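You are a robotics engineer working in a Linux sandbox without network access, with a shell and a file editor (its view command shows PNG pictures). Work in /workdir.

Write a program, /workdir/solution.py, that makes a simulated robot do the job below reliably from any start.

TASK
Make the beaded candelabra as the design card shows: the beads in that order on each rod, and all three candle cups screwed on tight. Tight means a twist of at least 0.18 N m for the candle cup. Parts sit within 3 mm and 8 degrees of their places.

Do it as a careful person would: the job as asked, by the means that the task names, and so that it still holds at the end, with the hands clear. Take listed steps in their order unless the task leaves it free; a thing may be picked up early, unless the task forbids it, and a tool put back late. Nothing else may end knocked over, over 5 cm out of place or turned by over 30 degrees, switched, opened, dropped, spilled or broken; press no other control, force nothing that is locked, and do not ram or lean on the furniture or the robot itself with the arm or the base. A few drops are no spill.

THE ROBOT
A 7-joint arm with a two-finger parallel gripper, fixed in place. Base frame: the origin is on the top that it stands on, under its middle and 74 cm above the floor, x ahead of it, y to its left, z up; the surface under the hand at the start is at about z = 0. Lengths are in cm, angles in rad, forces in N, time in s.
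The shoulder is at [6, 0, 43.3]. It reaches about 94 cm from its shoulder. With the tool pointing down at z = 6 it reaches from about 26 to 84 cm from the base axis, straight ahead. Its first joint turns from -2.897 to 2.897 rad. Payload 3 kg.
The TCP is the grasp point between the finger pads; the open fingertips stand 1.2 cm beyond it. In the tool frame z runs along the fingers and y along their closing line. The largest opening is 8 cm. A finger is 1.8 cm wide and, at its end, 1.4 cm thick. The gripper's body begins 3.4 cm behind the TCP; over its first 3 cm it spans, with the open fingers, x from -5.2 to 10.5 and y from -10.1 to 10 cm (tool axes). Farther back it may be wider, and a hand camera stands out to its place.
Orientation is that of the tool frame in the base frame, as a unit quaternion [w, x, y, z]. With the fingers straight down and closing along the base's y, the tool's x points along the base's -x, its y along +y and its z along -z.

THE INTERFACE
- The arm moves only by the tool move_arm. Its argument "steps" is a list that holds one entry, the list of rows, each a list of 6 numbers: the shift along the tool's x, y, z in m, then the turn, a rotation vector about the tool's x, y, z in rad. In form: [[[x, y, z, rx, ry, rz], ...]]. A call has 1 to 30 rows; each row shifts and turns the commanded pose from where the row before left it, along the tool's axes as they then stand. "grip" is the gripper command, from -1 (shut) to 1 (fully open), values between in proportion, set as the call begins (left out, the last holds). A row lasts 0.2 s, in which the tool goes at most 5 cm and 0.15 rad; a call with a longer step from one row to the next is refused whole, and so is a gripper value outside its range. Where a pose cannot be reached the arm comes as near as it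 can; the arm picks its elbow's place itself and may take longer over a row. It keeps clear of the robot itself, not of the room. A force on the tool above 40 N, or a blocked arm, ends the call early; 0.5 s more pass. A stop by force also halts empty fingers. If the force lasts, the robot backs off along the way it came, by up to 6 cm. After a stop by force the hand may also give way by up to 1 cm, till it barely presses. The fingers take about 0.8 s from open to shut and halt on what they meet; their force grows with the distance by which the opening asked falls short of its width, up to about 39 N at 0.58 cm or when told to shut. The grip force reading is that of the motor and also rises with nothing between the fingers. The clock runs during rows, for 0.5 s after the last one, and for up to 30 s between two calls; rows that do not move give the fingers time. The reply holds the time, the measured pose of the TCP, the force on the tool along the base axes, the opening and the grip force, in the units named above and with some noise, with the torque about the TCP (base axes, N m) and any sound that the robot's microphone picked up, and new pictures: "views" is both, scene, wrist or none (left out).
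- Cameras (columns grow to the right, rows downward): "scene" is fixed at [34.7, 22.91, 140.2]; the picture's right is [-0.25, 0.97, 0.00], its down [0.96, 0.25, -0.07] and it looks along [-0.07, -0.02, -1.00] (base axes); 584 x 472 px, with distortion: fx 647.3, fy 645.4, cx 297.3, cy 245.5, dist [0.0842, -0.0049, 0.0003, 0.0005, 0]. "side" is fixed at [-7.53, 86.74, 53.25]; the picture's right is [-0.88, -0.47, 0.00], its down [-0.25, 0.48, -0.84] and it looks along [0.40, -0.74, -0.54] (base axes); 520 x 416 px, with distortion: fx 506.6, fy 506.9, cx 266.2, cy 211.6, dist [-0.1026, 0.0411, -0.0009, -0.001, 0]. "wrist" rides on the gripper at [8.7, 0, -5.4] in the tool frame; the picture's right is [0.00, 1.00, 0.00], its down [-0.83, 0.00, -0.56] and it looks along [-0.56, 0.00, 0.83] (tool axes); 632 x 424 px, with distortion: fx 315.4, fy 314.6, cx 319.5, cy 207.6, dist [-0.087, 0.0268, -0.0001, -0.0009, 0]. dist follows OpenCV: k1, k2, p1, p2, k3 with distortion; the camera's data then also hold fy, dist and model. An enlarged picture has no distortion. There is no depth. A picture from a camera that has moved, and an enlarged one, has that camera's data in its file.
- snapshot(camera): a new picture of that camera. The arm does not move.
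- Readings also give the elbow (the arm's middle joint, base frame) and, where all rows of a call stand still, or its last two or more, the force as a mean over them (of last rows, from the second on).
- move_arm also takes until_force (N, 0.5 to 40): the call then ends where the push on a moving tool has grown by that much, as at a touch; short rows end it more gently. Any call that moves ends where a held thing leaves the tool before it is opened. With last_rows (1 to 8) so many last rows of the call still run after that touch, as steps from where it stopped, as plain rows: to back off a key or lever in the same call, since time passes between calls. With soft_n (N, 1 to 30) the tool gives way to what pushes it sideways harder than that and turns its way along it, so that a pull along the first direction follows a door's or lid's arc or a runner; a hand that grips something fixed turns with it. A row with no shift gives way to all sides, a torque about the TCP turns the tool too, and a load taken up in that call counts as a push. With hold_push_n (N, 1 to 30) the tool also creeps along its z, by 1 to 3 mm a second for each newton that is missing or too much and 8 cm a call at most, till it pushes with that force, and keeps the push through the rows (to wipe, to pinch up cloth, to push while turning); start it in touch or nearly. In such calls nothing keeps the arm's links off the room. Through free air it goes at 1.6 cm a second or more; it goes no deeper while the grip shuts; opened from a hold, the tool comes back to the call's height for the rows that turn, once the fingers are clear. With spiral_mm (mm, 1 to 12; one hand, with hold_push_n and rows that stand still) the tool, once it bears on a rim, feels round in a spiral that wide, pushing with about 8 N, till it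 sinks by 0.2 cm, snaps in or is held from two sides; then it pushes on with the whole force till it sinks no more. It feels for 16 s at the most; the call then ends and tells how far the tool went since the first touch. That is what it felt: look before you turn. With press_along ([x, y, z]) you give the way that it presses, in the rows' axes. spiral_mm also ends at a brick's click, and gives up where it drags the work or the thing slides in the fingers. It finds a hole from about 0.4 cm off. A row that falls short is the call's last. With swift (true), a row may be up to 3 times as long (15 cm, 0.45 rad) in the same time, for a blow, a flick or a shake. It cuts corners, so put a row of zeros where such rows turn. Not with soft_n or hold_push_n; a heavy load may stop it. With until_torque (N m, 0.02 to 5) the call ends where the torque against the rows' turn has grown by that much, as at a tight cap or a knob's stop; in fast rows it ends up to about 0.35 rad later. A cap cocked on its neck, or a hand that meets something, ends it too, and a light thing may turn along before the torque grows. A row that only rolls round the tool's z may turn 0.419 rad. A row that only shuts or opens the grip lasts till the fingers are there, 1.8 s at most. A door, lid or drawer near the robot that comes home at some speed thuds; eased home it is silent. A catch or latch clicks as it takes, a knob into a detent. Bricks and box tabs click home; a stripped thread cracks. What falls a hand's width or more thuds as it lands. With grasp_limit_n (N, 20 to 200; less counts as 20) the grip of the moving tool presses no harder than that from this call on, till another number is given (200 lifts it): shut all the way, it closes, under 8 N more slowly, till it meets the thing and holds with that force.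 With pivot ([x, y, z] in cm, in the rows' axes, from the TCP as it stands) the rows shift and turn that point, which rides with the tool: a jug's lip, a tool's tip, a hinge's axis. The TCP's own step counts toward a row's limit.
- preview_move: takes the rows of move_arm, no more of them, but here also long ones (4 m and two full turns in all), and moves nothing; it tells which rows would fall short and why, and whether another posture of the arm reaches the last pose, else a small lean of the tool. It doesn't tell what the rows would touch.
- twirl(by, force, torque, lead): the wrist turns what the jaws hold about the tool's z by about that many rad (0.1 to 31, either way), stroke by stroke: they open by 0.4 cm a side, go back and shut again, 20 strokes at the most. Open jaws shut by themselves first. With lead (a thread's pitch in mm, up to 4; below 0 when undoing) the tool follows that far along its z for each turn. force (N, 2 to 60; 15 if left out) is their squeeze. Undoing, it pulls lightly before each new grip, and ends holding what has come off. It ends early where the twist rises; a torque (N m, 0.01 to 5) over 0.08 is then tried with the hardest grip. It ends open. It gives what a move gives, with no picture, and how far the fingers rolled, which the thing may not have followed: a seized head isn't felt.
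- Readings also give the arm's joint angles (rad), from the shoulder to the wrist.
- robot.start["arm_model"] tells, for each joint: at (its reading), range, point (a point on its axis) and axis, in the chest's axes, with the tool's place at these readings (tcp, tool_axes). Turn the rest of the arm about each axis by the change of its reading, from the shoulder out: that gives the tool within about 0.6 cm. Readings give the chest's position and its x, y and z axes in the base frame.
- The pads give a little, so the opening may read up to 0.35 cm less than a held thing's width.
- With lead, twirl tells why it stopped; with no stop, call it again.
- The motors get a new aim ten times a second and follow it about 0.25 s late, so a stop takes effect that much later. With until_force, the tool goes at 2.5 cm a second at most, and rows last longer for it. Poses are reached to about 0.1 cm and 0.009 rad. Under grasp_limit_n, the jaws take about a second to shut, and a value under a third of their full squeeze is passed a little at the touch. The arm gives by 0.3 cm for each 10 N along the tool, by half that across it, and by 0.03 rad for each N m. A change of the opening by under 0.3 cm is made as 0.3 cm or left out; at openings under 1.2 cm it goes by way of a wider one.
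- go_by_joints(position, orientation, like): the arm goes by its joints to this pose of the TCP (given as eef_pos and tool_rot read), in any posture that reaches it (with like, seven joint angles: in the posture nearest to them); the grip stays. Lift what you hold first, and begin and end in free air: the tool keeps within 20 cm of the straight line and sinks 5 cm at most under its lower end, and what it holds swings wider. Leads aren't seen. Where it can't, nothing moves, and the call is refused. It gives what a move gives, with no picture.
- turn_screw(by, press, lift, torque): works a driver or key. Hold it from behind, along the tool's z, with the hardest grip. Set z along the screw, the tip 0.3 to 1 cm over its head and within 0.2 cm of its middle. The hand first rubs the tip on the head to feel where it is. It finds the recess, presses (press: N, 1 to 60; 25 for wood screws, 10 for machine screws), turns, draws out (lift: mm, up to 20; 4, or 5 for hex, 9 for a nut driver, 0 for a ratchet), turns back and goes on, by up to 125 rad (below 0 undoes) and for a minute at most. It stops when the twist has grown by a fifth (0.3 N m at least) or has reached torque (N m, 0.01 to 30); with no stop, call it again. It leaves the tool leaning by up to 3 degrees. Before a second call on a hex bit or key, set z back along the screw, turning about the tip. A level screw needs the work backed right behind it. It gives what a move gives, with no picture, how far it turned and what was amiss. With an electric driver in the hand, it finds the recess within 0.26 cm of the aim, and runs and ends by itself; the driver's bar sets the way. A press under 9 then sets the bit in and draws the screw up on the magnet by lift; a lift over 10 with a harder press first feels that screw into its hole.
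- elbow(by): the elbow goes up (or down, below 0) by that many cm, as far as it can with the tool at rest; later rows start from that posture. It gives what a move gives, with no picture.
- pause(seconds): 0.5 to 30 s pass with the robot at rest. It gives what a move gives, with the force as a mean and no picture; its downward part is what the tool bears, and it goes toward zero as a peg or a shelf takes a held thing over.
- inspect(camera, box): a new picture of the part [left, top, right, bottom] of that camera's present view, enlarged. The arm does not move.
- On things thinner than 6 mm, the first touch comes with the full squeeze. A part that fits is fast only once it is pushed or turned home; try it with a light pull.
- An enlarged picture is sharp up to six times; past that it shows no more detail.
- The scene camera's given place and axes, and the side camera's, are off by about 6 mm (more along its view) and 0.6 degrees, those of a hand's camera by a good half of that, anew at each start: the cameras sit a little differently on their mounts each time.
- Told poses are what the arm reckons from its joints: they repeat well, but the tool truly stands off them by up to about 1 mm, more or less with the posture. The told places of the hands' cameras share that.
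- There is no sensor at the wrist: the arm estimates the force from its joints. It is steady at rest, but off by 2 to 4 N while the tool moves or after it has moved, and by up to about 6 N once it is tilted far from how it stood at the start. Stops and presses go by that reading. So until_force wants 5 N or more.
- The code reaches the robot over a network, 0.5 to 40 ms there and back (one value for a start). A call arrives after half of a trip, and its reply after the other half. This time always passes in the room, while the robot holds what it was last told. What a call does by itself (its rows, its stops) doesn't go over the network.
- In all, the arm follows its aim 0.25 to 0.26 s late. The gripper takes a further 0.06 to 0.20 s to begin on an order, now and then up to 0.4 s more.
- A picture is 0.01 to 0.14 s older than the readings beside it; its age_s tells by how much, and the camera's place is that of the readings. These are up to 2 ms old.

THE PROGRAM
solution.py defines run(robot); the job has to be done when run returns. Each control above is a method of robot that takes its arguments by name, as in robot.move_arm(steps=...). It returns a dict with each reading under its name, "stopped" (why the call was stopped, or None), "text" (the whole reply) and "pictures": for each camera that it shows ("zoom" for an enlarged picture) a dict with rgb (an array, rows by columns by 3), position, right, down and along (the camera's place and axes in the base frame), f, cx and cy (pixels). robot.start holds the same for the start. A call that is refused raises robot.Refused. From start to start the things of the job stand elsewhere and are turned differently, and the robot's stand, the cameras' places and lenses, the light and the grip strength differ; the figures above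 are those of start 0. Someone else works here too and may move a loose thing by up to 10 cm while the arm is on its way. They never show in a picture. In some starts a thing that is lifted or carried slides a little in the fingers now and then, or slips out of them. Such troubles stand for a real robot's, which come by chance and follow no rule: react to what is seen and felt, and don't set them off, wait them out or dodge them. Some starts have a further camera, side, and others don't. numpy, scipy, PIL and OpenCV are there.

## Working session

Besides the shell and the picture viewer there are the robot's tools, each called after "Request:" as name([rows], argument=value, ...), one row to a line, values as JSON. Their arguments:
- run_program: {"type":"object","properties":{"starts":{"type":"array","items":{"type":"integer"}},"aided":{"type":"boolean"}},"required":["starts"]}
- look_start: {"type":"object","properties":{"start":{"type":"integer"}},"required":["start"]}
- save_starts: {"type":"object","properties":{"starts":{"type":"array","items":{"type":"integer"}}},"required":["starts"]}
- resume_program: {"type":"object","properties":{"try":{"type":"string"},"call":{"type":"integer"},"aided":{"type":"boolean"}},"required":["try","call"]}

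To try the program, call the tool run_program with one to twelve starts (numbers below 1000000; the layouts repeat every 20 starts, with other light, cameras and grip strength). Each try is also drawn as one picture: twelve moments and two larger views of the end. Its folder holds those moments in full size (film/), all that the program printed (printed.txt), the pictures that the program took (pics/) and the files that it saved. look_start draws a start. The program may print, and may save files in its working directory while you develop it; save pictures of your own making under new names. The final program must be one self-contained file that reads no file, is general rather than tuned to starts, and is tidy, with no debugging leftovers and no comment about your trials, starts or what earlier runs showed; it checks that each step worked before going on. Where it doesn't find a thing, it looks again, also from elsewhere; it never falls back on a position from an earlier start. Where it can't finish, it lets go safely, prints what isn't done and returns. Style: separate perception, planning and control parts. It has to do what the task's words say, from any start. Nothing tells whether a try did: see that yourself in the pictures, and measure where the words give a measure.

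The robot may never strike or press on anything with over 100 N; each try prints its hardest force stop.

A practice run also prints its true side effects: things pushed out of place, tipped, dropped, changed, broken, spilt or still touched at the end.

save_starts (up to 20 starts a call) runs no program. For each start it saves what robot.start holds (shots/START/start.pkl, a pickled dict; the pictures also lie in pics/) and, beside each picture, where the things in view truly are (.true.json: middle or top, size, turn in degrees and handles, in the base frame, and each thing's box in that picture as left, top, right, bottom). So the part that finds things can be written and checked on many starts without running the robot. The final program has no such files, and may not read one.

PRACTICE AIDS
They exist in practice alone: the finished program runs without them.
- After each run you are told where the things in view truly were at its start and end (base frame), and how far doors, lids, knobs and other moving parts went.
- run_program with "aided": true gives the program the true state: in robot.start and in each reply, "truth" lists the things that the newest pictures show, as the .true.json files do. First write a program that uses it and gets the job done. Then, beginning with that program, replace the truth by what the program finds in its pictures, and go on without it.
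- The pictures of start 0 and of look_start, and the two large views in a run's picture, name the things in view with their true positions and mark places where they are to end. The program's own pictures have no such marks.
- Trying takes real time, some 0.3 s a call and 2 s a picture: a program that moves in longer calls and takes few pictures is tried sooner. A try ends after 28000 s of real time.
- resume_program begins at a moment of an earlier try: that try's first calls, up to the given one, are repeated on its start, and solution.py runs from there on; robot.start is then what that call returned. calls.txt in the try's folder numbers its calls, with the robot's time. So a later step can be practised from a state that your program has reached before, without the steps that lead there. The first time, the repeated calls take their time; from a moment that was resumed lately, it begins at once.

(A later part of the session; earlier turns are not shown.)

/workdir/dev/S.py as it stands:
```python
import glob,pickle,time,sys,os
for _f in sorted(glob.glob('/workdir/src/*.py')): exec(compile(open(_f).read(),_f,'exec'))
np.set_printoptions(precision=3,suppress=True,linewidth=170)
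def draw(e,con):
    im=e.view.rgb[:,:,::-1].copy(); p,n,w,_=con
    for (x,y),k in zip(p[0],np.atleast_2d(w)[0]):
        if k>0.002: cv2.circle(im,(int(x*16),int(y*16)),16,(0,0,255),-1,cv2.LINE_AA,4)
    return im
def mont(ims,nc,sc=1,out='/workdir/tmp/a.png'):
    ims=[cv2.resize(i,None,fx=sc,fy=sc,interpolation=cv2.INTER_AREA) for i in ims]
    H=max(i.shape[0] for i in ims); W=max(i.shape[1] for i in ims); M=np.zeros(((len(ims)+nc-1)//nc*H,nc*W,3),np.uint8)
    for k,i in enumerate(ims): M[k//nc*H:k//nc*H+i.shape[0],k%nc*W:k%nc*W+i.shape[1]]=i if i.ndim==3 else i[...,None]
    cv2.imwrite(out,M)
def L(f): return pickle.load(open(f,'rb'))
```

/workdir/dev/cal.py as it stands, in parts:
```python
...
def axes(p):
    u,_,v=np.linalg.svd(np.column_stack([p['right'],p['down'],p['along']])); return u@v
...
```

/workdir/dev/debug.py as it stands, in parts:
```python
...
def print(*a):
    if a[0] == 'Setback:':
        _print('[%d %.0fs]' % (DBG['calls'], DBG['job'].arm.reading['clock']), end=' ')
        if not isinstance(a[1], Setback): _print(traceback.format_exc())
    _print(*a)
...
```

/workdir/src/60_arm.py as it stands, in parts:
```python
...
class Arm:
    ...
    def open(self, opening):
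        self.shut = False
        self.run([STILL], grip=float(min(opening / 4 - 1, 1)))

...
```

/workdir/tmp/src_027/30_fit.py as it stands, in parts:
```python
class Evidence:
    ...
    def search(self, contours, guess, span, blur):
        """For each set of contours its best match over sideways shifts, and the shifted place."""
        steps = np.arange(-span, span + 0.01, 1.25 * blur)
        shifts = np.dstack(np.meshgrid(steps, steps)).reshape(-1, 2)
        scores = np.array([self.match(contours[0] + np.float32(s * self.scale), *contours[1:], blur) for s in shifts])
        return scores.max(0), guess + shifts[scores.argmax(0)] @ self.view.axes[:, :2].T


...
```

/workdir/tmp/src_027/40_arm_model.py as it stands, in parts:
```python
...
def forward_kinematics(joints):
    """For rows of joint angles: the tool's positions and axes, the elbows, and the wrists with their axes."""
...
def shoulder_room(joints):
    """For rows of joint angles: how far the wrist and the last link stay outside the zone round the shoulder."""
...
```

```bash
cd /workdir; cat > tmp/st.py <<'EOF'
import re,glob,sys
for f in sorted(glob.glob('runs/032_*/printed.txt')+glob.glob('runs/027_*/printed.txt')):
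    cur='';out=[]
    for l in open(f):
        if 'fetch cup' in l: out.append(cur); cur=''
        if 'plan_turning' in l and 'NONE' not in l: cur+='|'
        m=re.search(r'stroke ([\d.]+) (\w+) (\w+) \[.*?\] \[(.*?)\] F \(\[(.*?)\], (.*?), (.*?), \'(.*)\'',l)
        if m:
            F=[float(x) for x in m[5].split(',')]; n=sum(x*x for x in F)**.5
            c='F(%d)'%n if 'force' in m[8] else 't' if 'torque' in m[8] else '?' if m[8] else 'w' if m[2]=='True' else '.'
            cur+=c
    out.append(cur); print(f[5:16],'  '.join(re.sub(r'\|+','|',o) for o in out[1:]))
EOF
python3 tmp/st.py
```

```text
027_start23   |.t.t.tt.t..t.....t....t.t|wwwww  |..t..tt......t...t..t....t|w  |.t..tt.ttt....tt....t..t...t|ww
027_start27 |.................t.t|wwwww  |t......................t|w  |...................t|wwwww
027_start30 |.........t.t....t.......t|w  |.....t....t....t........t|w  |.F(13).F(12)......t.....|.......w|ww
027_start31 |.|...tt........t....t..t|ww  |.tt.t.ttt.t........t...t|wwww    |t......t...............t|w
027_start32 |tt.t............t.t.....t|www  |..........t..t.........t|F(6)F(3)w  |......................w|ww
027_start33 |.tt.......t.t...t..t....w|ww    |...t.tt....t....t........t|ww                            
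027_start34 |...t.t......tt....t.....w|w  |.....t.t....t.......t...w|ww  |....t..t.....t........t|www
027_start36 
027_start37 |.......tt..t.t.t..tttt.t..t|wwww  |tt.t....tt.t..t........t|wwww  |t.....tttt.t......tttt....t|wwwww
027_start38 |......................w|w  |.................t.....t|w  |......................w|ww
027_start39   |.......t..............w|ww    |......................w|w                          
027_start42 |....t.............t....t|w  |.tt.......tF(2)...........t|wwF(3)w  |.....t...............t|F(5)F(2)F(1)F(7)F(5)F(7)F(1)F(4)F(5)F(6)F(5)F(3)F(5)F(8)F(7)F(4)F(6)F(7)F(5)F(4)F(4)F(3)F(9)|ww
032_start40 |.....t................w|w  |.t...........t........w|ww  |....t.....t.t.........t|wwww
032_start43 |t.t...ttt..t.tt.ttt.....t|wwww  |.t..tt...t..tt....t....t|wwwww  |ttt.tt.t.tt...tt..ttt.t..t..t|wwF(7)wF(5)F(5)F(6)F(5)F(5)F(7)F(11)F(11)F(15)F(15)F(4)F(4)|w
032_start44 |.t...tt....t...t.t......t|ww  |t.tt........tt..t.tF(6)t..t|wwwww  |.t..t..t............t|wwwwww
032_start46 
032_start48 |......t...........t...w|w  |.......t.ttt.tt..........w|w  |t..........t...t.....t|wwww
032_start51 |......................w|ww  |.............t....t....w|ww  |...............tt......t|w
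032_start53 |.......t......t...t...t|F(5)F(8)F(4)F(4)F(20)F(2)F(13)F(25)F(4)F(9)F(3)F(4)F(5)F(2)F(2)F(14)F(2)F(6)F(5)F(5)F(5)F(4)|F(13)w  |...............tt.t.....w|w  |t.t.....t.t.....t....t|w
032_start55 |.....t..F(3)...t.F(4)F(11)..t......t|F(2)F(16)F(2)F(2)F(3)w  |.........t..|.....t...t|wwww  |.t.........t.......t|F(5)F(9)F(12)F(10)F(21)F(3)F(28)F(29)F(4)F(4)F(18)F(23)F(6)F(22)F(1)F(3)F(2)F(10)F(4)F(13)F(8)wF(10)F(6)F(2)|F(9)F(16)F(16)F(4)wF(5)F(14)wwF(10)w
032_start56 |..............t........t|w  |......................w|w  |.............t........w|ww
032_start57 |F(23)F(13)F(16).F(3)F(3)F(15)F(13)F(33)F(6)F(10)...?|........tt......t|www  |..t.....t..tt.......t|wwwww  |ttt...............t...t|www
032_start59 |............t.........w|wF(2)w  |.........t............w|ww  |......................w|w
032_start62 |..........t....t.....t|www  |......................w|www  |..t...................w|ww
```

```bash
cd /workdir; show(){ awk -F'[][ ]' -v a=$2 -v b=$3 '$2>=a && $2<=b' runs/$1/printed.txt | grep -E 'plan_turning|stroke|WRING|Setback|creep|!!' | cut -c1-190; }; echo 53; show 032_start53 1100 1190 | head -24;  show 032_start53 1380 1430; echo 55; show 032_start55 1690 1780 | head -24; show 032_start55 1970 2150 | head -40; echo 43; show 032_start43 1600 1700 | head -20
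```

```text
53
[1106 1280s] WRING 0.00 idle -0.17 [ 0.06 -0.06 -0.1   0.    0.1   0.14]
[1107 1281s] stroke 23.3 True False [33.48  4.91 11.14] [ 0.3  0.4 -0.4  2.7 -1.9 -0.2 -0.1] F ([-1.5, -1.9, 3.3], -0.03, 44.0, ' the force on the ')
[1116 1288s] WRING 0.00 idle -0.18 [ 0.   -0.06 -0.03  0.08  0.01 -0.02]
[1117 1289s] stroke 23.3 True False [33.52  4.94 11.14] [ 0.3  0.4 -0.4  2.7 -1.9 -0.2 -0.1] F ([-3.6, -5.1, 19.1], -0.2, 43.7, ' the force on the ')
[1126 1296s] WRING 0.00 idle -0.07 [-0.03  0.03  0.03  0.02 -0.05  0.01]
[1127 1298s] stroke 23.3 True False [33.48  4.93 11.14] [ 0.3  0.4 -0.4  2.7 -1.9 -0.2 -0.1] F ([1.9, -0.9, -0.9], -0.06, 43.8, ' the force on the ')
[1136 1305s] WRING 0.00 idle -0.12 [ 0.05 -0.01 -0.05  0.   -0.01  0.07]
[1137 1306s] stroke 23.4 True False [33.51  4.96 11.14] [ 0.3  0.4 -0.4  2.7 -1.9 -0.2 -0.1] F ([-4.0, 0.2, 12.9], -0.05, 43.8, ' the force on the ')
[1146 1312s] WRING 0.00 idle -0.01 [-0.08 -0.08  0.05  0.07  0.06  0.02]
[1147 1313s] stroke 23.4 True False [33.55  4.98 11.14] [ 0.4  0.4 -0.5  2.7 -1.9 -0.2 -0.1] F ([-5.1, -5.9, 24.3], 0.01, 44.3, ' the force on the ')
[1156 1320s] WRING 0.00 idle -0.13 [-0.07 -0.03 -0.05  0.05  0.12  0.13]
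[1157 1322s] stroke 23.5 True False [33.53  4.99 11.14] [ 0.4  0.4 -0.5  2.7 -1.8 -0.2 -0.1] F ([3.1, 0.5, -3.2], 0.0, 42.2, ' the force on the ')
[1166 1329s] WRING 0.00 idle -0.08 [-0.02  0.02 -0.   -0.    0.02 -0.05]
[1167 1330s] stroke 23.5 True False [33.54  5.   11.14] [ 0.4  0.4 -0.4  2.7 -1.8 -0.2 -0.1] F ([-3.0, -1.7, 9.1], -0.13, 43.4, ' the force on the ')
[1186 1345s] WRING 0.00 idle -0.08 [ 0.   -0.04  0.05  0.05 -0.06 -0.16 -0.14 -0.07  0.03 -0.07 -0.04 -0.01 -0.06 -0.11 -0.01  0.02]
[1187 1347s] stroke 24.3 True False [33.57  5.   11.14] [ 0.5  0.4 -0.6  2.8 -1.6 -0.2  0.3] F ([0.5, -1.0, -2.8], -0.06, 43.6, ' the force on the ')
[1380 1513s] plan_turning [33.5   5.04 11.11] yaw -90 pitch 6 roll 0 cost 2.6 q [ 0.4  0.2 -0.4  2.6 -2.6 -0.4 -2.1] 0.0s
[1391 1527s] creep True left [ 0.   -0.01 -0.01] of 0.00 F [-0.5, -0.1, 0.0] tilt 0.003
[1407 1540s] WRING 0.00 idle -0.14 [-0.06 -0.01 -0.03  0.05  0.06  0.05  0.19  0.14  0.04  0.08  0.19  0.29  0.12 -0.06]
[1408 1541s] stroke 25.0 True False [33.69  5.02 11.09] [-0.2  0.4  0.   2.6 -2.1 -0.1 -2.6] F ([-2.2, -0.4, 13.2], -0.2, 43.7, ' the force on the ')
[1426 1555s] WRING 0.38 idle -0.14 [ 0.12  0.06 -0.03 -0.05 -0.08 -0.15  0.09  0.2   0.15  0.11  0.34  0.32  0.26  0.47  0.49]
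[1427 1556s] stroke 25.7 True True [33.72  5.03 11.09] [-0.3  0.4  0.1  2.7 -2.1 -0.1 -2.5] F ([-3.0, -0.9, 0.1], 0.35, 43.9, '')
55
[1696 1936s] WRING 0.00 idle -0.00 [ 0.    0.04 -0.04 -0.02  0.   -0.1 ]
[1697 1938s] stroke 21.2 True False [25.34 14.62 15.89] [ 0.8  0.2  0.3  2.9  1.9 -0.2 -0.6] F ([-9.1, 1.9, 26.8], -0.1, 33.9, ' the force on the ')
[1706 1944s] WRING 0.00 idle -0.03 [-0.07  0.02  0.02 -0.01  0.02  0.02]
[1707 1946s] stroke 21.2 True False [25.37 14.63 15.89] [ 0.8  0.2  0.3  2.9  1.9 -0.2 -0.5] F ([-12.0, 2.0, 26.5], -0.01, 34.2, ' the force on the ')
[1716 1953s] WRING 0.00 idle -0.06 [ 0.05  0.01 -0.03 -0.   -0.01  0.15]
[1717 1954s] stroke 21.3 True False [25.31 14.59 15.89] [ 0.7  0.2  0.4  2.9  1.9 -0.2 -0.5] F ([4.6, 0.5, -0.1], 0.09, 33.7, ' the force on the ')
[1726 1961s] WRING 0.00 idle 0.01 [ 0.05  0.03 -0.1   0.    0.   -0.1 ]
[1727 1962s] stroke 21.3 True False [25.31 14.59 15.89] [ 0.7  0.2  0.4  2.9  1.9 -0.2 -0.6] F ([3.7, 3.0, -0.6], -0.09, 34.7, ' the force on the ')
[1736 1968s] WRING 0.00 idle -0.01 [-0.03  0.05  0.04  0.   -0.07 -0.05]
[1737 1970s] stroke 21.3 True False [25.31 14.57 15.89] [ 0.7  0.2  0.4  2.9  1.9 -0.2 -0.5] F ([-5.0, 1.6, 17.3], -0.06, 34.3, ' the force on the ')
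[1746 1976s] WRING 0.00 idle 0.07 [-0.04 -0.14  0.02  0.07  0.08 -0.1 ]
[1747 1978s] stroke 21.3 True False [25.31 14.56 15.89] [ 0.8  0.2  0.3  2.9  1.9 -0.2 -0.5] F ([-4.5, 1.6, 22.5], -0.03, 33.9, ' the force on the ')
[1756 1985s] WRING 0.00 idle -0.03 [ 0.03  0.   -0.03 -0.02  0.   -0.02]
[1757 1986s] stroke 21.3 True False [25.31 14.58 15.89] [ 0.8  0.2  0.3  2.9  1.9 -0.2 -0.5] F ([4.2, -0.5, 5.4], -0.05, 33.9, ' the force on the ')
[1766 1993s] WRING 0.00 idle 0.03 [-0.07 -0.05  0.11  0.03 -0.04 -0.04]
[1767 1995s] stroke 21.3 True False [25.33 14.65 15.89] [ 0.7  0.2  0.4  2.9  1.9 -0.2 -0.6] F ([-7.5, -1.8, 21.3], -0.01, 33.8, ' the force on the ')
[1776 2002s] WRING 0.00 idle 0.09 [-0.03  0.02  0.06 -0.01 -0.05 -0.08]
[1777 2004s] stroke 21.3 True False [25.32 14.55 15.89] [ 0.7  0.2  0.4  2.9  2.  -0.2 -0.6] F ([0.6, 0.6, -1.2], 0.01, 34.5, ' the force on the ')
[1970 2166s] plan_turning [25.49 14.66 15.85] yaw 60 pitch 0 roll 0 cost 2.5 q [-0.6  0.2  1.4  2.7  2.6 -0.5 -2.9] 0.3s
[1982 2181s] creep True left [ 0.02  0.   -0.05] of 0.00 F [0.5, -0.2, -0.4] tilt 0.005
[1991 2189s] WRING 0.00 idle -0.08 [ 0.04  0.01 -0.06 -0.01  0.04 -0.05  0.18]
[1992 2190s] stroke 22.3 True False [25.51 14.76 15.84] [-0.1  0.3  1.   2.8  2.1 -0.3 -2.6] F ([-2.5, 3.3, 9.1], 0.1, 34.3, ' the force on the ')
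[2001 2197s] WRING 0.00 idle -0.10 [-0.02  0.    0.02  0.04 -0.05  0.12]
[2002 2199s] stroke 22.3 True False [25.52 14.76 15.84] [-0.1  0.3  1.   2.8  2.1 -0.3 -2.7] F ([-4.6, -1.2, 15.8], 0.02, 33.8, ' the force on the ')
[2011 2206s] WRING 0.00 idle 0.05 [-0.06  0.03 -0.07  0.03  0.07 -0.03]
[2012 2208s] stroke 22.3 True False [25.51 14.75 15.84] [-0.1  0.4  1.   2.8  2.1 -0.3 -2.6] F ([-6.2, 3.0, 15.1], 0.02, 33.8, ' the force on the ')
[2021 2214s] WRING 0.00 idle -0.00 [-0.04 -0.05 -0.01  0.05  0.03 -0.08]
[2022 2215s] stroke 22.3 True False [25.48 14.75 15.84] [-0.1  0.4  1.   2.8  2.  -0.3 -2.6] F ([-2.4, 3.0, 2.9], -0.08, 33.9, ' the force on the ')
[2043 2231s] WRING 0.12 idle -0.06 [ 0.05 -0.01  0.03 -0.02 -0.07 -0.08  0.01  0.12  0.16  0.09  0.09 -0.03 -0.03  0.03 -0.05  0.03 -0.08  0.01]
[2044 2232s] stroke 23.2 True False [25.59 14.76 15.84] [ 0.   0.3  0.8  2.8  2.3 -0.3 -2. ] F ([-0.3, 3.3, -1.2], -0.05, 34.5, '')
[2053 2240s] WRING 0.00 idle -0.05 [ 0.02 -0.06  0.    0.01  0.01  0.03]
[2054 2241s] stroke 23.2 True False [25.56 14.76 15.84] [-0.1  0.3  1.   2.8  2.  -0.3 -2.6] F ([-0.4, -3.5, 4.1], -0.02, 33.7, ' the force on the ')
[2063 2248s] WRING 0.00 idle -0.03 [-0.04  0.02 -0.02  0.    0.02  0.09]
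[2064 2250s] stroke 23.2 True False [25.55 14.76 15.84] [-0.1  0.4  1.   2.8  2.  -0.3 -2.6] F ([-4.2, -0.2, 14.2], 0.06, 33.7, ' the force on the ')
[2085 2266s] WRING 0.11 idle -0.05 [ 0.02  0.04 -0.03 -0.03 -0.02  0.08 -0.02  0.06  0.    0.07 -0.03 -0.19  0.04  0.09  0.13  0.17  0.03  0.02]
[2086 2267s] stroke 24.1 True False [25.59 14.78 15.84] [ 0.   0.3  0.9  2.8  2.2 -0.3 -1.9] F ([5.5, -1.5, 1.1], -0.03, 34.1, '')
[2107 2283s] WRING 0.01 idle 0.03 [-0.11  0.01  0.02  0.02  0.05 -0.19 -0.12 -0.03 -0.09 -0.07 -0.08  0.01 -0.06 -0.02  0.    0.01  0.05 -0.21]
[2108 2284s] stroke 25.1 True False [25.57 14.72 15.84] [ 0.   0.3  0.8  2.8  2.2 -0.3 -1.9] F ([0.6, -1.0, -1.9], -0.18, 33.7, '')
[2119 2294s] WRING 0.00 idle -0.01 [ 0.03  0.01  0.02  0.02 -0.06  0.07  0.06  0.02]
[2120 2296s] stroke 25.2 True False [25.58 14.73 15.84] [-0.1  0.3  1.   2.8  2.  -0.3 -2.4] F ([-3.3, 0.3, 10.0], 0.01, 33.9, ' the force on the ')
[2141 2312s] WRING 0.36 idle -0.03 [ 0.05  0.03 -0.   -0.01 -0.06  0.04 -0.04 -0.03 -0.18 -0.07  0.16  0.03  0.18  0.26  0.26  0.41  0.39  0.4 ]
[2142 2313s] stroke 26.1 True True [25.57 14.73 15.84] [ 0.   0.3  0.9  2.8  2.2 -0.3 -1.8] F ([-3.2, 0.6, -2.2], 0.37, 33.5, '')
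[2146 2316s] !! move_arm [25.44, 14.74, 26.41] [-0.2, -0.3, -0.4] 5.24 ['out of reach, approached as far as the arm can: row 2 (row 2: joint 5, 6 at its end (1 is at the shoulder); short by 
43
[1601 1805s] WRING 0.07 idle 0.05 [ 0.02  0.04  0.02 -0.04 -0.03 -0.06 -0.07 -0.12 -0.05  0.01 -0.04 -0.18 -0.04  0.04 -0.01 -0.01  0.19  0.11]
[1602 1806s] stroke 25.0 True False [37.71  2.1  15.86] [-0.   0.1  0.1  3.  -0.1  0.1 -2.3] F ([-0.9, 7.0, -2.2], 0.16, 37.9, '')
[1611 1814s] WRING 0.00 idle 0.21 [ 0.04  0.02  0.02  0.02 -0.08 -0.24]
[1612 1816s] stroke 25.0 True False [37.62  2.12 15.86] [-0.2  0.1  0.2  2.9 -0.3  0.1 -3.1] F ([3.0, -3.6, -6.3], -0.03, 38.1, ' the force on the ')
[1633 1832s] WRING 0.21 idle 0.11 [ 0.08 -0.   -0.   -0.05 -0.02 -0.01  0.09  0.15  0.05 -0.05  0.03  0.04  0.08  0.22  0.06  0.14  0.25  0.38]
[1634 1833s] stroke 25.9 True False [37.62  2.12 15.86] [-0.1  0.1  0.1  3.  -0.1  0.1 -2.3] F ([2.8, 3.6, -0.2], 0.49, 37.6, '')
[1643 1841s] WRING 0.00 idle 0.06 [ 0.02 -0.03 -0.04  0.03  0.   -0.04]
[1644 1843s] stroke 25.9 True False [37.61  2.09 15.86] [-0.3  0.1  0.3  2.9 -0.3  0.1 -3.1] F ([1.8, -0.9, -4.7], 0.02, 37.9, ' the force on the ')
[1653 1849s] WRING 0.00 idle -0.08 [ 0.06  0.03 -0.03 -0.04 -0.01  0.37]
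[1654 1850s] stroke 25.9 True False [37.6   2.11 15.86] [-0.3  0.1  0.3  2.9 -0.3  0.1 -3.1] F ([0.5, 5.5, 0.2], 0.29, 37.9, ' the force on the ')
[1663 1857s] WRING 0.00 idle 0.09 [ 0.03  0.09 -0.01 -0.05 -0.07 -0.03]
[1664 1858s] stroke 25.9 True False [37.58  2.13 15.86] [-0.3  0.1  0.3  2.9 -0.3  0.1 -3.1] F ([2.3, -2.1, -6.1], 0.06, 38.0, ' the force on the ')
[1673 1865s] WRING 0.00 idle 0.07 [-0.01  0.02  0.05  0.04 -0.09 -0.15]
[1674 1867s] stroke 25.9 True False [37.61  2.12 15.86] [-0.3  0.1  0.3  3.  -0.3  0.1 -3.1] F ([0.6, -1.3, -5.3], -0.08, 38.1, ' the force on the ')
[1683 1874s] WRING 0.00 idle 0.05 [-0.07 -0.01  0.04 -0.02  0.07 -0.01]
[1684 1875s] stroke 25.9 True False [37.63  2.13 15.86] [-0.3  0.1  0.3  2.9 -0.3  0.1 -3.1] F ([1.6, -1.6, -4.9], 0.04, 38.1, ' the force on the ')
[1693 1882s] WRING 0.00 idle 0.10 [-0.05 -0.01 -0.    0.04  0.03  0.07]
[1694 1885s] stroke 25.9 True False [37.55  2.11 15.86] [-0.3  0.1  0.3  2.9 -0.4  0.1 -3.1] F ([2.3, -1.4, -6.7], 0.17, 38.4, ' the force on the ')
```

```bash
cd /workdir; cat src/40_arm_model.py
```

```text
# ======================================================================================
# Planning
# ======================================================================================

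SHOULDER = np.array([6.0, 0.0, 43.3])
UPPER_ARM, FOREARM, ELBOW_OFFSET, WRIST_OFFSET, HAND_LENGTH = 31.6, 38.4, 8.25, 8.8, 20.7
JOINT_LOW = np.array([-2.862, -1.728, -2.862, 0.105, -2.862, -0.576, -3.648])
JOINT_HIGH = np.array([2.862, 1.728, 2.862, 3.037, 2.862, 3.124, 2.077])
COLUMN_RADIUS, LINK_RADIUS = 8.5, 6.5
DOWN = np.diag([-1.0, 1.0, -1.0])
TOOL_X, TOOL_Y, TOOL_Z = np.eye(3)
FINGER_REACH = 1.15
CAMERA_PLACE = np.array([8.7, 0.0, -5.4])


Links = namedtuple("Links", "positions axes elbows wrists wrist_axes")


def forward_kinematics(joints):
    """For rows of joint angles: the tool's positions and axes, the elbows, and the wrists with their axes."""
    steps = [turn(np.outer(joints[:, i], TOOL_Y if i % 2 else TOOL_Z)) for i in range(7)]
    upper = steps[0] @ steps[1] @ steps[2]
    elbows = SHOULDER + upper @ [ELBOW_OFFSET, 0, UPPER_ARM]
    fore = upper @ steps[3]
    wrists = elbows + fore @ [-ELBOW_OFFSET, 0, FOREARM]
    hand = fore @ steps[4] @ steps[5]
    return Links(wrists + hand @ [-WRIST_OFFSET, 0, HAND_LENGTH], hand @ steps[6], elbows, wrists, hand[..., 1])


def shoulder_room(joints):
    """For rows of joint angles: how far the wrist and the last link stay outside the zone round the shoulder."""
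    links, axis = forward_kinematics(joints), turn(np.outer(joints[:, 0], UP)) @ TOOL_Y
    points = np.array([links.wrists + side * links.wrist_axes for side in (-5, 5)]
                      + [links.positions - back * links.axes[..., 2] for back in (12, 17, 22, 27)]) - SHOULDER
    distances = np.linalg.norm(points - np.clip(np.sum(points * axis, -1, keepdims=True), -6, 6) * axis, axis=-1)
    return np.minimum(distances[:2].min(0) - 15.0, distances[2:].min(0) - 13.5)


def inverse_kinematics(pose, count=120):
    """Rows of joint angles that reach a pose, for evenly spread angles of the last joint."""
    q7 = np.linspace(JOINT_LOW[6], JOINT_HIGH[6], count)
    x6, z6 = np.outer(np.cos(q7), pose.axes[:, 0]) - np.outer(np.sin(q7), pose.axes[:, 1]), pose.axes[:, 2]
    y6 = np.cross(z6, x6)
    wrist = pose.position - HAND_LENGTH * z6 + WRIST_OFFSET * x6 - SHOULDER
    upper, fore = np.hypot(UPPER_ARM, ELBOW_OFFSET), np.hypot(FOREARM, ELBOW_OFFSET)
    rows = []
    with np.errstate(invalid="ignore", divide="ignore"):
        q4 = (np.arccos((np.sum(wrist ** 2, 1) - upper ** 2 - fore ** 2) / (2 * upper * fore))
              + np.arctan2(ELBOW_OFFSET, UPPER_ARM) + np.arctan2(ELBOW_OFFSET, FOREARM))
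        wrist_x = ELBOW_OFFSET * (np.cos(q4) - 1) - UPPER_ARM * np.sin(q4)
        wrist_z = ELBOW_OFFSET * np.sin(q4) + UPPER_ARM * np.cos(q4) + FOREARM
        a, b = wrist @ z6, -np.sum(wrist * x6, 1)
        for branch in (1, -1):
            q6 = (np.arctan2(b, a) + branch * np.arccos(wrist_z / np.hypot(a, b)) + 1.8) % (2 * np.pi) - 1.8
            z5 = np.outer(np.cos(q6), z6) - np.sin(q6)[:, None] * x6
            x5, x4 = np.cross(y6, z5), (wrist - wrist_z[:, None] * z5) / wrist_x[:, None]
            y4 = np.cross(z5, x4)
            q5 = np.arctan2(np.sum(x5 * y4, 1), np.sum(x5 * x4, 1))
            z3 = np.cos(q4)[:, None] * z5 - np.sin(q4)[:, None] * x4
            for lean in (1, -1):
                q1 = np.arctan2(lean * z3[:, 1], lean * z3[:, 0])
                y2 = np.column_stack([-np.sin(q1), np.cos(q1), 0 * q1])
                q3 = np.arctan2(-np.sum(y4 * np.cross(y2, z3), 1), np.sum(y4 * y2, 1))
                rows.append(np.column_stack([q1, lean * np.arccos(z3[:, 2]), q3, q4, q5, q6, q7]))
        rows = np.concatenate(rows)
        return rows[np.all((rows > JOINT_LOW) & (rows < JOINT_HIGH), 1)]


def box_points(low, high, step):
    """Points on the faces of a box in the tool frame, but for the face toward the wrist."""
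    ranges = [np.linspace(a, b, int(np.ceil((b - a) / s)) + 1) for a, b, s in zip(low, high, (step, step, 1.5 * step))]
    points = np.stack(np.meshgrid(*ranges), -1).reshape(-1, 3)
    return points[np.any(np.isclose(points, low)[:, :2], 1) | np.any(np.isclose(points, high), 1)]


def hand_body():
    """Points on the gripper's body, its camera and the last link, in the tool frame."""
    boxes = (((-3.2, -10.2, -10.5), (3.2, 10.2, -3.4)), ((-5.2, -1.7, -9.5), (-3.2, 1.7, -4.2)),
             ((7.0, -1.7, -9.0), (11.6, 1.7, -4.4)), ((3.2, -1.0, -11.5), (8.5, 1.0, -5.5)),
             ((-4.0, 4.0, -16.0), (4.0, 8.8, -11.0)))
    link = [(4.7 * np.cos(a), 4.7 * np.sin(a), z) for a in np.arange(0, 6.2, 0.4) for z in np.arange(-25.5, -10, 3)]
    return np.concatenate([box_points(low, high, 1.61) for low, high in boxes] + [link])


@lru_cache(None)
def finger_points(opening):
    one = np.concatenate([box_points((-0.9, 0, -1.0), (0.9, 1.4, FINGER_REACH), 0.72),
                          box_points((-1.05, 0, -3.4), (1.05, 2.4, -1.4), 1.2)]) + TOOL_Y * opening / 2
    return np.concatenate([one, one * [1, -1, 1]])


BODY_POINTS = hand_body()
```

```bash
cd /workdir/dev; cat > t30.py <<'EOF'
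from S import *
import re
def jac(q):
    l=forward_kinematics(np.vstack([q,q+1e-4*np.eye(7)]))
    J=np.vstack([(l.positions[1:]-l.positions[0]).T/1e-4/30,np.array([Rotation.from_matrix(a@l.axes[0].T).as_rotvec() for a in l.axes[1:]]).T/1e-4])
    return J
rows={}
for f in sorted(glob.glob('../runs/032_*/printed.txt')+glob.glob('../runs/027_*/printed.txt')):
    k=0
    for l in open(f):
        if 'plan_turning' in l: k+=1
        m=re.search(r'stroke ([\d.]+) (\w+) (\w+) \[.*?\] \[(.*?)\] F \(\[(.*?)\], (.*?), (.*?), \'(.*)\'',l)
        if m:
            q=np.array([float(x) for x in m[4].split()]); rows.setdefault((f[8:19],k),[]).append((q,'force' in m[8],'torque' in m[8],m[2]=='True'))
out=[]
for key,r in rows.items():
    if len(r)<3: continue
    bad=[x for x in r if x[1]] or r
    q=np.median([x[0] for x in bad],0); J=jac(q); u,s,v=np.linalg.svd(J)
    # joint speed for a pure spin
    dq=np.linalg.pinv(J)@[0,0,0,0,0,1]
    out.append((s[-1],'%s n%2d F%2d t%2d seated %d q %s smin %.3f dir %s spin %.1f room %.1f'%(key,len(r),sum(x[1] for x in r),sum(x[2] for x in r),r[-2][3],q.round(1),s[-1],u[:,-1].round(1),np.abs(dq).max(),shoulder_room(q[None])[0])))
for _,l in sorted(out): print(l)
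EOF
python3 t30.py | cut -c1-175
```

```text
('032_start40', 7) n 4 F 0 t 0 seated 1 q [ 0.8  0.2 -0.7  2.9 -1.8 -0.2  0.6] smin 0.025 dir [-0.2 -0.1 -0.6  0.4 -0.6 -0. ] spin 0.7 room 2.9
('032_start55', 7) n25 F24 t 0 seated 1 q [ 0.7  0.2  0.4  2.9  1.9 -0.2 -0.6] smin 0.034 dir [ 0.2  0.2  0.6 -0.3  0.7 -0.1] spin 1.1 room 4.5
('027_start42', 9) n23 F23 t 0 seated 1 q [-0.3  0.2  0.6  2.9  1.9 -0.2 -0.6] smin 0.037 dir [ 0.2 -0.   0.7  0.3  0.7 -0. ] spin 0.7 room 3.4
('032_start59', 1) n23 F 0 t 1 seated 0 q [-0.1  0.4 -0.4  2.7 -1.8 -0.2  0.6] smin 0.038 dir [-0.3  0.1 -0.5 -0.  -0.8 -0. ] spin 0.5 room 10.8
('027_start27', 1) n20 F 0 t 2 seated 0 q [ 1.2  0.3 -0.1  2.8  2.  -0.1 -0.2] smin 0.054 dir [-0.2 -0.2 -0.5  0.4 -0.7  0.1] spin 1.2 room 9.6
('032_start53', 2) n22 F22 t 0 seated 1 q [ 0.3  0.4 -0.4  2.7 -1.9 -0.2 -0.1] smin 0.054 dir [ 0.3  0.1  0.5 -0.3  0.7  0. ] spin 0.5 room 10.9
('032_start44', 1) n25 F 0 t 7 seated 0 q [-0.2  0.3  0.   2.7 -2.  -0.1 -2.1] smin 0.055 dir [-0.3 -0.  -0.5  0.3 -0.8 -0. ] spin 0.8 room 13.1
('027_start42', 3) n24 F 1 t 4 seated 0 q [ 0.1  0.3  0.3  2.9  2.1 -0.1  1. ] smin 0.060 dir [ 0.3  0.   0.6  0.2  0.7 -0.1] spin 0.7 room 5.3
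('032_start57', 4) n17 F 0 t 3 seated 0 q [ 0.4  0.3 -0.1  2.8  2.1 -0.1 -0.6] smin 0.064 dir [ 0.3  0.   0.5  0.3  0.8 -0.1] spin 1.0 room 8.8
('032_start55', 1) n26 F 3 t 4 seated 0 q [ 0.   0.2  0.   2.9 -1.9  0.   0.3] smin 0.066 dir [-0.3 -0.1 -0.6  0.4 -0.7 -0. ] spin 0.8 room 6.4
('027_start30', 5) n16 F 2 t 1 seated 0 q [-0.8  0.   0.8  3.   0.   0.2  0.4] smin 0.070 dir [ 0.3  0.  -0.8 -0.5 -0.  -0. ] spin 0.7 room 3.1
('027_start42', 7) n 4 F 1 t 0 seated 1 q [ 0.   0.3  0.3  2.9  2.2 -0.1  1.1] smin 0.072 dir [ 0.3 -0.   0.6  0.4  0.6 -0.1] spin 0.7 room 5.5
('032_start62', 7) n 3 F 0 t 0 seated 1 q [-0.5  0.3 -0.1  2.9 -2.2 -0.1 -0.9] smin 0.072 dir [-0.3  0.1 -0.5  0.1 -0.8 -0.1] spin 1.1 room 6.3
('032_start62', 3) n23 F 0 t 0 seated 0 q [-0.4  0.3 -0.1  2.9 -2.2 -0.1 -0.8] smin 0.072 dir [-0.3  0.1 -0.5  0.2 -0.7 -0.1] spin 1.1 room 6.3
('032_start62', 8) n23 F 0 t 1 seated 0 q [ 0.3  0.2 -0.7  2.8 -2.3 -0.2 -1.8] smin 0.076 dir [-0.1 -0.1 -0.7  0.5 -0.5  0.1] spin 0.8 room 6.8
('032_start55', 3) n12 F 0 t 1 seated 0 q [ 0.4  0.3  0.2  2.8 -2.   0.  -1.9] smin 0.084 dir [ 0.2  0.2  0.5 -0.7  0.4  0.1] spin 1.0 room 8.9
('027_start37', 1) n27 F 0 t11 seated 0 q [ 0.5  0.4 -0.7  2.7 -1.9 -0.3 -0.9] smin 0.086 dir [ 0.3  0.1  0.5 -0.3  0.7 -0. ] spin 0.7 room 9.2
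('032_start48', 1) n23 F 0 t 2 seated 0 q [ 0.4  0.4 -0.8  2.7 -1.9 -0.3  1.3] smin 0.089 dir [ 0.3  0.1  0.6 -0.2  0.7 -0.1] spin 0.9 room 8.7
('032_start40', 6) n23 F 0 t 4 seated 0 q [ 1.1  0.2 -0.9  2.8 -2.1 -0.3  1.1] smin 0.089 dir [-0.   0.1  0.7 -0.6  0.2 -0.1] spin 0.8 room 5.4
('032_start43', 6) n16 F13 t 0 seated 1 q [-0.3  0.1  0.3  2.9 -0.3  0.1 -3.1] smin 0.091 dir [ 0.   0.1 -0.5 -0.7 -0.4 -0.1] spin 1.1 room 7.6
('027_start37', 2) n 4 F 0 t 0 seated 1 q [-0.2  0.4  0.4  2.7  2.2 -0.2 -1.8] smin 0.094 dir [-0.3  0.1 -0.5 -0.4 -0.7 -0. ] spin 0.5 room 13.1
('032_start44', 6) n 6 F 0 t 0 seated 1 q [ 0.2  0.1  0.2  2.9 -0.2  0.1 -1.9] smin 0.100 dir [ 0.  -0.1  0.4  0.7  0.6  0.1] spin 1.1 room 8.6
('032_start48', 6) n 4 F 0 t 0 seated 1 q [-0.2  0.1  0.2  2.9 -0.2  0.1 -2.3] smin 0.100 dir [ 0.   0.1 -0.4 -0.9 -0.3 -0.1] spin 1.1 room 8.6
('032_start55', 8) n11 F 7 t 0 seated 1 q [-0.1  0.3  1.   2.8  2.  -0.3 -2.6] smin 0.100 dir [-0.2  0.  -0.7  0.  -0.7 -0.1] spin 0.8 room 4.9
('032_start55', 5) n 4 F 0 t 0 seated 1 q [ 1.1  0.4 -0.4  2.6 -2.2 -0.2 -1.6] smin 0.103 dir [ 0.1  0.3  0.5 -0.8  0.1 -0. ] spin 0.6 room 14.4
('027_start33', 1) n25 F 0 t 6 seated 0 q [ 0.7  0.4 -0.7  2.7 -2.  -0.3  0.9] smin 0.103 dir [ 0.2  0.2  0.6 -0.5  0.6 -0. ] spin 0.7 room 9.3
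('032_start53', 1) n23 F 0 t 4 seated 0 q [ 0.7  0.4 -0.7  2.7 -2.  -0.3  1.1] smin 0.103 dir [ 0.2  0.2  0.6 -0.5  0.6 -0. ] spin 0.7 room 9.3
('032_start56', 1) n24 F 0 t 2 seated 0 q [ 0.6  0.4 -0.7  2.7 -2.  -0.3  0.8] smin 0.103 dir [ 0.2  0.1  0.6 -0.4  0.6 -0. ] spin 0.7 room 9.3
('027_start32', 5) n23 F 0 t 0 seated 0 q [ 1.3  0.2 -0.8  2.7 -2.3 -0.3 -1.1] smin 0.105 dir [ 0.1 -0.1 -0.7  0.7  0.1  0.1] spin 1.0 room 9.5
('027_start27', 6) n 5 F 0 t 0 seated 1 q [ 0.4  0.1  0.1  2.9 -0.1  0.1 -1.8] smin 0.107 dir [ 0.1 -0.1  0.2  0.8  0.6  0.1] spin 1.1 room 9.7
('032_start55', 2) n 6 F 5 t 0 seated 1 q [ 0.   0.4 -0.1  2.8 -2.2  0.   0.1] smin 0.108 dir [-0.3 -0.1 -0.5  0.5 -0.7 -0. ] spin 0.6 room 9.1
('032_start57', 9) n 3 F 0 t 0 seated 1 q [ 0.   0.1  0.   2.9  0.   0.1 -2.5] smin 0.109 dir [ 0.  -0.1 -0.   1.   0.   0.1] spin 1.1 room 10.7
('027_start23', 1) n25 F 0 t 9 seated 0 q [-0.3  0.2  0.   2.9 -0.3  0.  -1.1] smin 0.112 dir [ 0.1 -0.1  0.3  0.9  0.2  0.1] spin 0.8 room 9.4
('027_start34', 1) n25 F 0 t 5 seated 0 q [-0.1  0.3  0.2  2.8 -1.   0.1 -0.8] smin 0.114 dir [-0.3 -0.  -0.5 -0.1 -0.8 -0. ] spin 0.8 room 9.2
('027_start31', 3) n22 F 0 t 5 seated 0 q [ 0.3  0.2  0.   2.9  0.2  0.  -1.1] smin 0.119 dir [-0.1 -0.2 -0.2  1.  -0.   0.1] spin 0.7 room 9.8
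('027_start30', 1) n25 F 0 t 4 seated 0 q [-0.1  0.2  0.   2.9  0.2  0.  -1.5] smin 0.119 dir [ 0.1  0.1  0.2 -0.9  0.4 -0.1] spin 0.7 room 9.8
('027_start42', 1) n24 F 0 t 3 seated 0 q [-0.2  0.2  0.   2.9 -0.2  0.  -2.4] smin 0.119 dir [ 0.1 -0.1  0.2  1.   0.1  0.1] spin 0.7 room 9.8
('032_start43', 1) n25 F 0 t12 seated 0 q [-0.3  0.2  0.   2.9 -0.2  0.  -1.3] smin 0.119 dir [ 0.1 -0.2  0.2  1.   0.   0.1] spin 0.7 room 9.8
('032_start59', 3) n23 F 0 t 1 seated 0 q [ 0.6  0.3 -0.1  2.9  0.6  0.  -1.3] smin 0.122 dir [-0.2 -0.2 -0.5  0.8 -0.4  0. ] spin 0.6 room 7.6
('027_start33', 3) n26 F 0 t 6 seated 0 q [ 1.2  0.3 -0.3  2.8  0.8  0.1 -1.1] smin 0.125 dir [-0.1 -0.2 -0.6  0.8 -0.2  0.1] spin 0.8 room 9.0
('027_start32', 1) n25 F 0 t 6 seated 0 q [ 0.5  0.2  0.   2.9  0.   0.  -1.4] smin 0.125 dir [ 0.1 -0.1 -0.   0.9  0.5  0.1] spin 0.7 room 10.7
('027_start39', 3) n23 F 0 t 0 seated 0 q [ 0.6  0.3  0.   2.9  0.6  0.  -1.2] smin 0.126 dir [-0.2 -0.2 -0.4  0.8 -0.3 -0. ] spin 0.6 room 8.1
('032_start62', 2) n 3 F 0 t 0 seated 1 q [-0.3  0.3  0.   2.8 -0.6  0.  -2.2] smin 0.126 dir [ 0.2 -0.2  0.4  0.7  0.5  0.1] spin 0.7 room 11.4
('027_start32', 4) n 3 F 2 t 0 seated 1 q [ 0.8  0.5  0.5  2.6  2.1 -0.3 -0.4] smin 0.129 dir [ 0.2  0.2  0.5 -0.4  0.7  0. ] spin 0.5 room 13.7
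('032_start55', 4) n10 F 0 t 2 seated 0 q [ 1.3  0.4 -0.5  2.6 -2.2 -0.3 -1.4] smin 0.129 dir [ 0.   0.3  0.5 -0.8 -0.1 -0. ] spin 0.6 room 13.9
('027_start39', 1) n23 F 0 t 1 seated 0 q [-0.2  0.2  0.   3.  -0.1  0.  -1.1] smin 0.131 dir [ 0.  -0.1  0.1  1.  -0.  -0. ] spin 0.6 room 7.0
('027_start23', 2) n 5 F 0 t 0 seated 1 q [-0.2  0.3 -0.1  2.9 -0.5 -0.1 -0.9] smin 0.134 dir [ 0.2 -0.2  0.3  0.8  0.4  0. ] spin 0.6 room 8.8
('032_start43', 2) n 4 F 0 t 0 seated 1 q [-0.2  0.3 -0.1  2.9 -0.5 -0.1 -0.8] smin 0.134 dir [ 0.2 -0.2  0.3  0.8  0.4  0. ] spin 0.6 room 8.8
('032_start44', 5) n21 F 0 t 4 seated 0 q [ 0.2  0.   0.2  3.   0.   0.2 -2. ] smin 0.138 dir [-0.1 -0.1  0.3  0.9  0.4  0. ] spin 0.7 room 6.3
('027_start27', 5) n20 F 0 t 1 seated 0 q [ 0.4  0.   0.2  3.   0.   0.2 -1.9] smin 0.138 dir [-0.1 -0.1  0.3  0.8  0.5  0. ] spin 0.7 room 6.3
('032_start53', 6) n22 F 0 t 6 seated 0 q [ 0.4  0.   0.1  3.   0.4  0.2 -2.3] smin 0.138 dir [-0.1 -0.1 -0.3  0.9 -0.1  0. ] spin 0.7 room 6.0
('027_start27', 2) n 5 F 0 t 0 seated 1 q [ 1.2  0.4 -0.2  2.7  2.4  0.  -0.9] smin 0.140 dir [-0.3 -0.2 -0.3  0.2 -0.9  0.1] spin 0.6 room 9.1
('027_start30', 6) n 8 F 0 t 0 seated 0 q [0.  0.  0.2 3.  0.  0.2 1.4] smin 0.141 dir [-0.1 -0.   0.2  1.   0.2  0. ] spin 0.7 room 6.6
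('027_start23', 5) n28 F 0 t11 seated 0 q [ 0.   0.   0.1  3.   0.   0.2 -2.4] smin 0.143 dir [-0.1 -0.   0.2  1.   0.1  0. ] spin 0.7 room 6.9
('032_start43', 5) n29 F 0 t16 seated 0 q [ 0.   0.   0.1  3.   0.   0.2 -2.4] smin 0.143 dir [-0.1 -0.   0.2  1.   0.1  0. ] spin 0.7 room 6.9
('027_start32', 3) n24 F 0 t 3 seated 0 q [ 1.1  0.2 -0.1  2.9 -0.3  0.1 -0.2] smin 0.144 dir [-0.1 -0.1 -0.2 -0.1 -1.   0. ] spin 0.6 room 9.7
('032_start51', 1) n23 F 0 t 0 seated 0 q [ 0.7  0.5 -0.7  2.6 -2.  -0.4  1.2] smin 0.146 dir [ 0.3  0.2  0.5 -0.5  0.6 -0. ] spin 0.6 room 12.5
('027_start34', 3) n25 F 0 t 4 seated 0 q [ 0.6  0.4  0.5  2.6  2.3 -0.3  0.3] smin 0.147 dir [-0.3 -0.1 -0.5  0.1 -0.8 -0. ] spin 0.5 room 13.8
('032_start51', 5) n24 F 0 t 3 seated 0 q [ 0.2  0.   0.2  2.9  0.   0.2 -2. ] smin 0.148 dir [-0.1 -0.1  0.2  0.9  0.4  0.1] spin 1.2 room 9.6
('032_start40', 1) n23 F 0 t 1 seated 0 q [-0.8  0.3  0.5  2.9 -2.3  0.1 -2.4] smin 0.148 dir [-0.4  0.  -0.3  0.3 -0.8 -0.1] spin 0.8 room 1.8
('027_start38', 3) n24 F 0 t 2 seated 0 q [0.  0.2 0.2 3.  0.3 0.1 0.3] smin 0.149 dir [ 0.2  0.   0.1 -0.9  0.3  0.1] spin 0.7 room 6.6
('027_start34', 6) n 3 F 0 t 0 seated 1 q [0.6 0.1 0.  3.  0.2 0.2 0.3] smin 0.150 dir [-0.1 -0.  -0.3  0.9  0.2 -0.1] spin 0.8 room 6.5
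('032_start62', 1) n22 F 0 t 3 seated 0 q [-0.3  0.3  0.   2.9 -0.4  0.  -2.4] smin 0.151 dir [ 0.2 -0.1  0.4  0.8  0.4 -0. ] spin 0.6 room 8.7
('027_start30', 3) n25 F 0 t 4 seated 0 q [ 0.2  0.3  0.   2.9 -0.4  0.  -0.6] smin 0.153 dir [ 0.2 -0.   0.3  0.6  0.7 -0. ] spin 0.6 room 8.9
('032_start48', 5) n22 F 0 t 4 seated 0 q [-0.1  0.1  0.2  2.9  0.   0.2 -2.3] smin 0.158 dir [ 0.1  0.1 -0.3 -1.  -0.1 -0. ] spin 0.7 room 9.6
('032_start55', 6) n20 F 0 t 3 seated 0 q [ 0.4  0.2  0.6  2.7  2.5 -0.4 -0.4] smin 0.161 dir [ 0.1 -0.1  0.6  0.3  0.7  0. ] spin 0.6 room 10.1
('027_start32', 2) n 3 F 0 t 0 seated 1 q [ 0.5  0.3 -0.1  2.9 -0.3 -0.1 -1.3] smin 0.162 dir [-0.2  0.1 -0.2 -0.6 -0.7 -0. ] spin 0.7 room 9.7
('027_start31', 7) n24 F 0 t 3 seated 0 q [ 0.5  0.1  0.1  2.9  0.   0.2 -1.9] smin 0.162 dir [-0.   0.1 -0.1 -0.8 -0.6 -0. ] spin 0.7 room 10.1
('032_start57', 8) n23 F 0 t 5 seated 0 q [-0.1  0.1  0.1  2.9  0.   0.2 -2.4] smin 0.162 dir [ 0.   0.1 -0.1 -1.  -0.  -0. ] spin 0.7 room 10.1
('027_start38', 5) n23 F 0 t 0 seated 0 q [-0.1  0.1  0.1  2.9  0.   0.2 -2.3] smin 0.162 dir [ 0.   0.1 -0.1 -1.  -0.  -0. ] spin 0.7 room 10.1
('027_start37', 5) n27 F 0 t11 seated 0 q [-0.1  0.1  0.1  2.8 -0.1  0.2 -2.4] smin 0.164 dir [ 0.   0.1 -0.2 -0.9 -0.1 -0.1] spin 1.1 room 12.9
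('032_start59', 2) n 3 F 1 t 0 seated 1 q [ 0.1  0.5 -0.4  2.5 -2.3 -0.3  0. ] smin 0.165 dir [-0.3 -0.1 -0.4  0.5 -0.7  0. ] spin 0.5 room 17.0
('027_start34', 5) n23 F 0 t 4 seated 0 q [ 0.3  0.3  0.6  2.6  2.4 -0.4 -0.8] smin 0.173 dir [-0.2  0.1 -0.6 -0.2 -0.8 -0.1] spin 0.6 room 13.0
('027_start42', 8) n22 F 0 t 2 seated 0 q [-0.6  0.3  0.8  2.7  2.4 -0.4 -0.3] smin 0.173 dir [ 0.  -0.2  0.7  0.6  0.3  0.1] spin 0.6 room 9.2
('027_start23', 3) n26 F 0 t 7 seated 0 q [ 0.4  0.3  0.   2.8  0.2  0.  -0.9] smin 0.174 dir [ 0.1  0.2  0.2 -1.  -0.1 -0. ] spin 0.7 room 11.4
('032_start53', 4) n25 F 0 t 3 seated 0 q [ 0.6  0.3  0.   2.8 -0.1  0.  -0.5] smin 0.176 dir [ 0.1 -0.1  0.1  0.7  0.7  0.1] spin 0.7 room 13.5
('032_start40', 3) n23 F 0 t 2 seated 0 q [ 0.6  0.3  0.   2.9 -0.2  0.   0.3] smin 0.178 dir [-0.2  0.  -0.2 -0.6 -0.8  0. ] spin 0.6 room 9.8
('032_start59', 5) n23 F 0 t 0 seated 0 q [ 0.2  0.  -0.1  3.   0.3  0.3 -2.6] smin 0.182 dir [-0.   0.  -0.5  0.8 -0.3 -0. ] spin 0.6 room 5.5
('027_start37', 6) n 5 F 0 t 0 seated 1 q [-0.2  0.2  0.2  2.8 -0.2  0.2 -2.3] smin 0.183 dir [ 0.  -0.1  0.4  0.9  0.3  0.1] spin 0.7 room 11.9
('032_start43', 4) n 5 F 0 t 0 seated 1 q [ 1.3  0.5 -0.7  2.7  1.4  0.3  1.4] smin 0.187 dir [ 0.2  0.2  0.6 -0.4  0.6 -0.1] spin 1.0 room 9.2
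('032_start56', 3) n23 F 0 t 0 seated 0 q [ 0.7  0.3  0.   2.9  0.1  0.  -0.5] smin 0.187 dir [-0.   0.1  0.1 -0.9 -0.5  0. ] spin 0.6 room 10.3
('032_start43', 3) n24 F 0 t 8 seated 0 q [ 1.4  0.5 -0.8  2.7  1.3  0.3  1.5] smin 0.188 dir [ 0.1  0.2  0.6 -0.5  0.6 -0.2] spin 1.1 room 8.7
('032_start57', 2) n15 F10 t 0 seated 0 q [ 2.4 -0.4 -2.3  3.   0.8 -0.3 -1.3] smin 0.189 dir [-0.4 -0.1 -0.1  0.5 -0.8 -0. ] spin 0.7 room 1.7
('027_start27', 3) n24 F 0 t 2 seated 0 q [ 0.5  0.3  0.   2.7  0.1  0.1 -2.5] smin 0.196 dir [ 0.  -0.2 -0.1  0.9  0.3  0.1] spin 0.8 room 16.7
('027_start31', 5) n24 F 0 t 9 seated 0 q [ 0.7  0.3  0.   2.7  0.   0.1 -0.6] smin 0.197 dir [-0.1  0.1  0.  -0.7 -0.6 -0.1] spin 0.8 room 17.1
('032_start56', 5) n23 F 0 t 1 seated 0 q [0.3 0.  0.1 3.  0.3 0.3 0.6] smin 0.201 dir [-0.2 -0.  -0.3  0.9 -0.1 -0. ] spin 0.6 room 6.5
('032_start44', 3) n24 F 1 t 9 seated 0 q [ 0.5  0.3  0.   2.8 -0.1  0.1 -0.8] smin 0.202 dir [-0.1  0.1 -0.1 -0.8 -0.6 -0. ] spin 0.6 room 13.5
('032_start51', 3) n24 F 0 t 2 seated 0 q [ 0.5  0.3  0.   2.8 -0.1  0.1 -0.5] smin 0.202 dir [-0.1  0.1 -0.1 -0.8 -0.6 -0. ] spin 0.6 room 13.5
('032_start57', 7) n 5 F 0 t 0 seated 1 q [-0.1  0.4  0.1  2.6 -0.3  0.1 -2.5] smin 0.221 dir [ 0.1 -0.2  0.3  0.8  0.4  0.1] spin 0.8 room 18.3
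('027_start38', 1) n23 F 0 t 0 seated 0 q [ 0.   0.4 -0.1  2.6  0.2  0.2 -2.1] smin 0.266 dir [ 0.1  0.2  0.2 -0.9  0.4 -0.1] spin 0.7 room 18.8
('032_start57', 6) n21 F 0 t 5 seated 0 q [ 0.2  0.4 -0.1  2.6  0.2  0.2  0.4] smin 0.266 dir [-0.1 -0.2 -0.2  0.9 -0.2  0.1] spin 0.7 room 18.8
('027_start37', 3) n24 F 0 t 8 seated 0 q [ 0.1  0.4 -0.1  2.5  0.1  0.2  0.5] smin 0.267 dir [ 0.   0.2  0.1 -0.9  0.1 -0.2] spin 0.8 room 22.3
('032_start48', 3) n26 F 0 t 6 seated 0 q [0.2 0.4 0.  2.6 0.1 0.2 0.1] smin 0.275 dir [-0.  -0.2 -0.1  1.   0.   0.1] spin 0.7 room 19.8
('032_start44', 4) n 5 F 0 t 0 seated 1 q [ 1.8  0.7 -0.9  2.6  1.4  0.5  1.7] smin 0.277 dir [-0.1 -0.3 -0.5  0.6 -0.4  0.2] spin 1.0 room 11.4
('032_start57', 5) n 3 F 0 t 0 seated 1 q [-1.5  0.6  0.9  2.9 -2.3  0.4  1.6] smin 0.288 dir [-0.3  0.1 -0.5 -0.  -0.8 -0.2] spin 0.9 room 0.8
('027_start31', 6) n 4 F 0 t 0 seated 1 q [ 1.8  0.7 -0.9  2.5  1.4  0.5  1.7] smin 0.289 dir [-0.  -0.3 -0.5  0.7 -0.4  0.2] spin 1.1 room 14.5
('027_start37', 4) n 4 F 0 t 0 seated 1 q [-0.1  0.5  0.1  2.5 -0.3  0.2 -2.6] smin 0.291 dir [ 0.2 -0.2  0.2  0.8  0.5  0.1] spin 0.7 room 21.4
```

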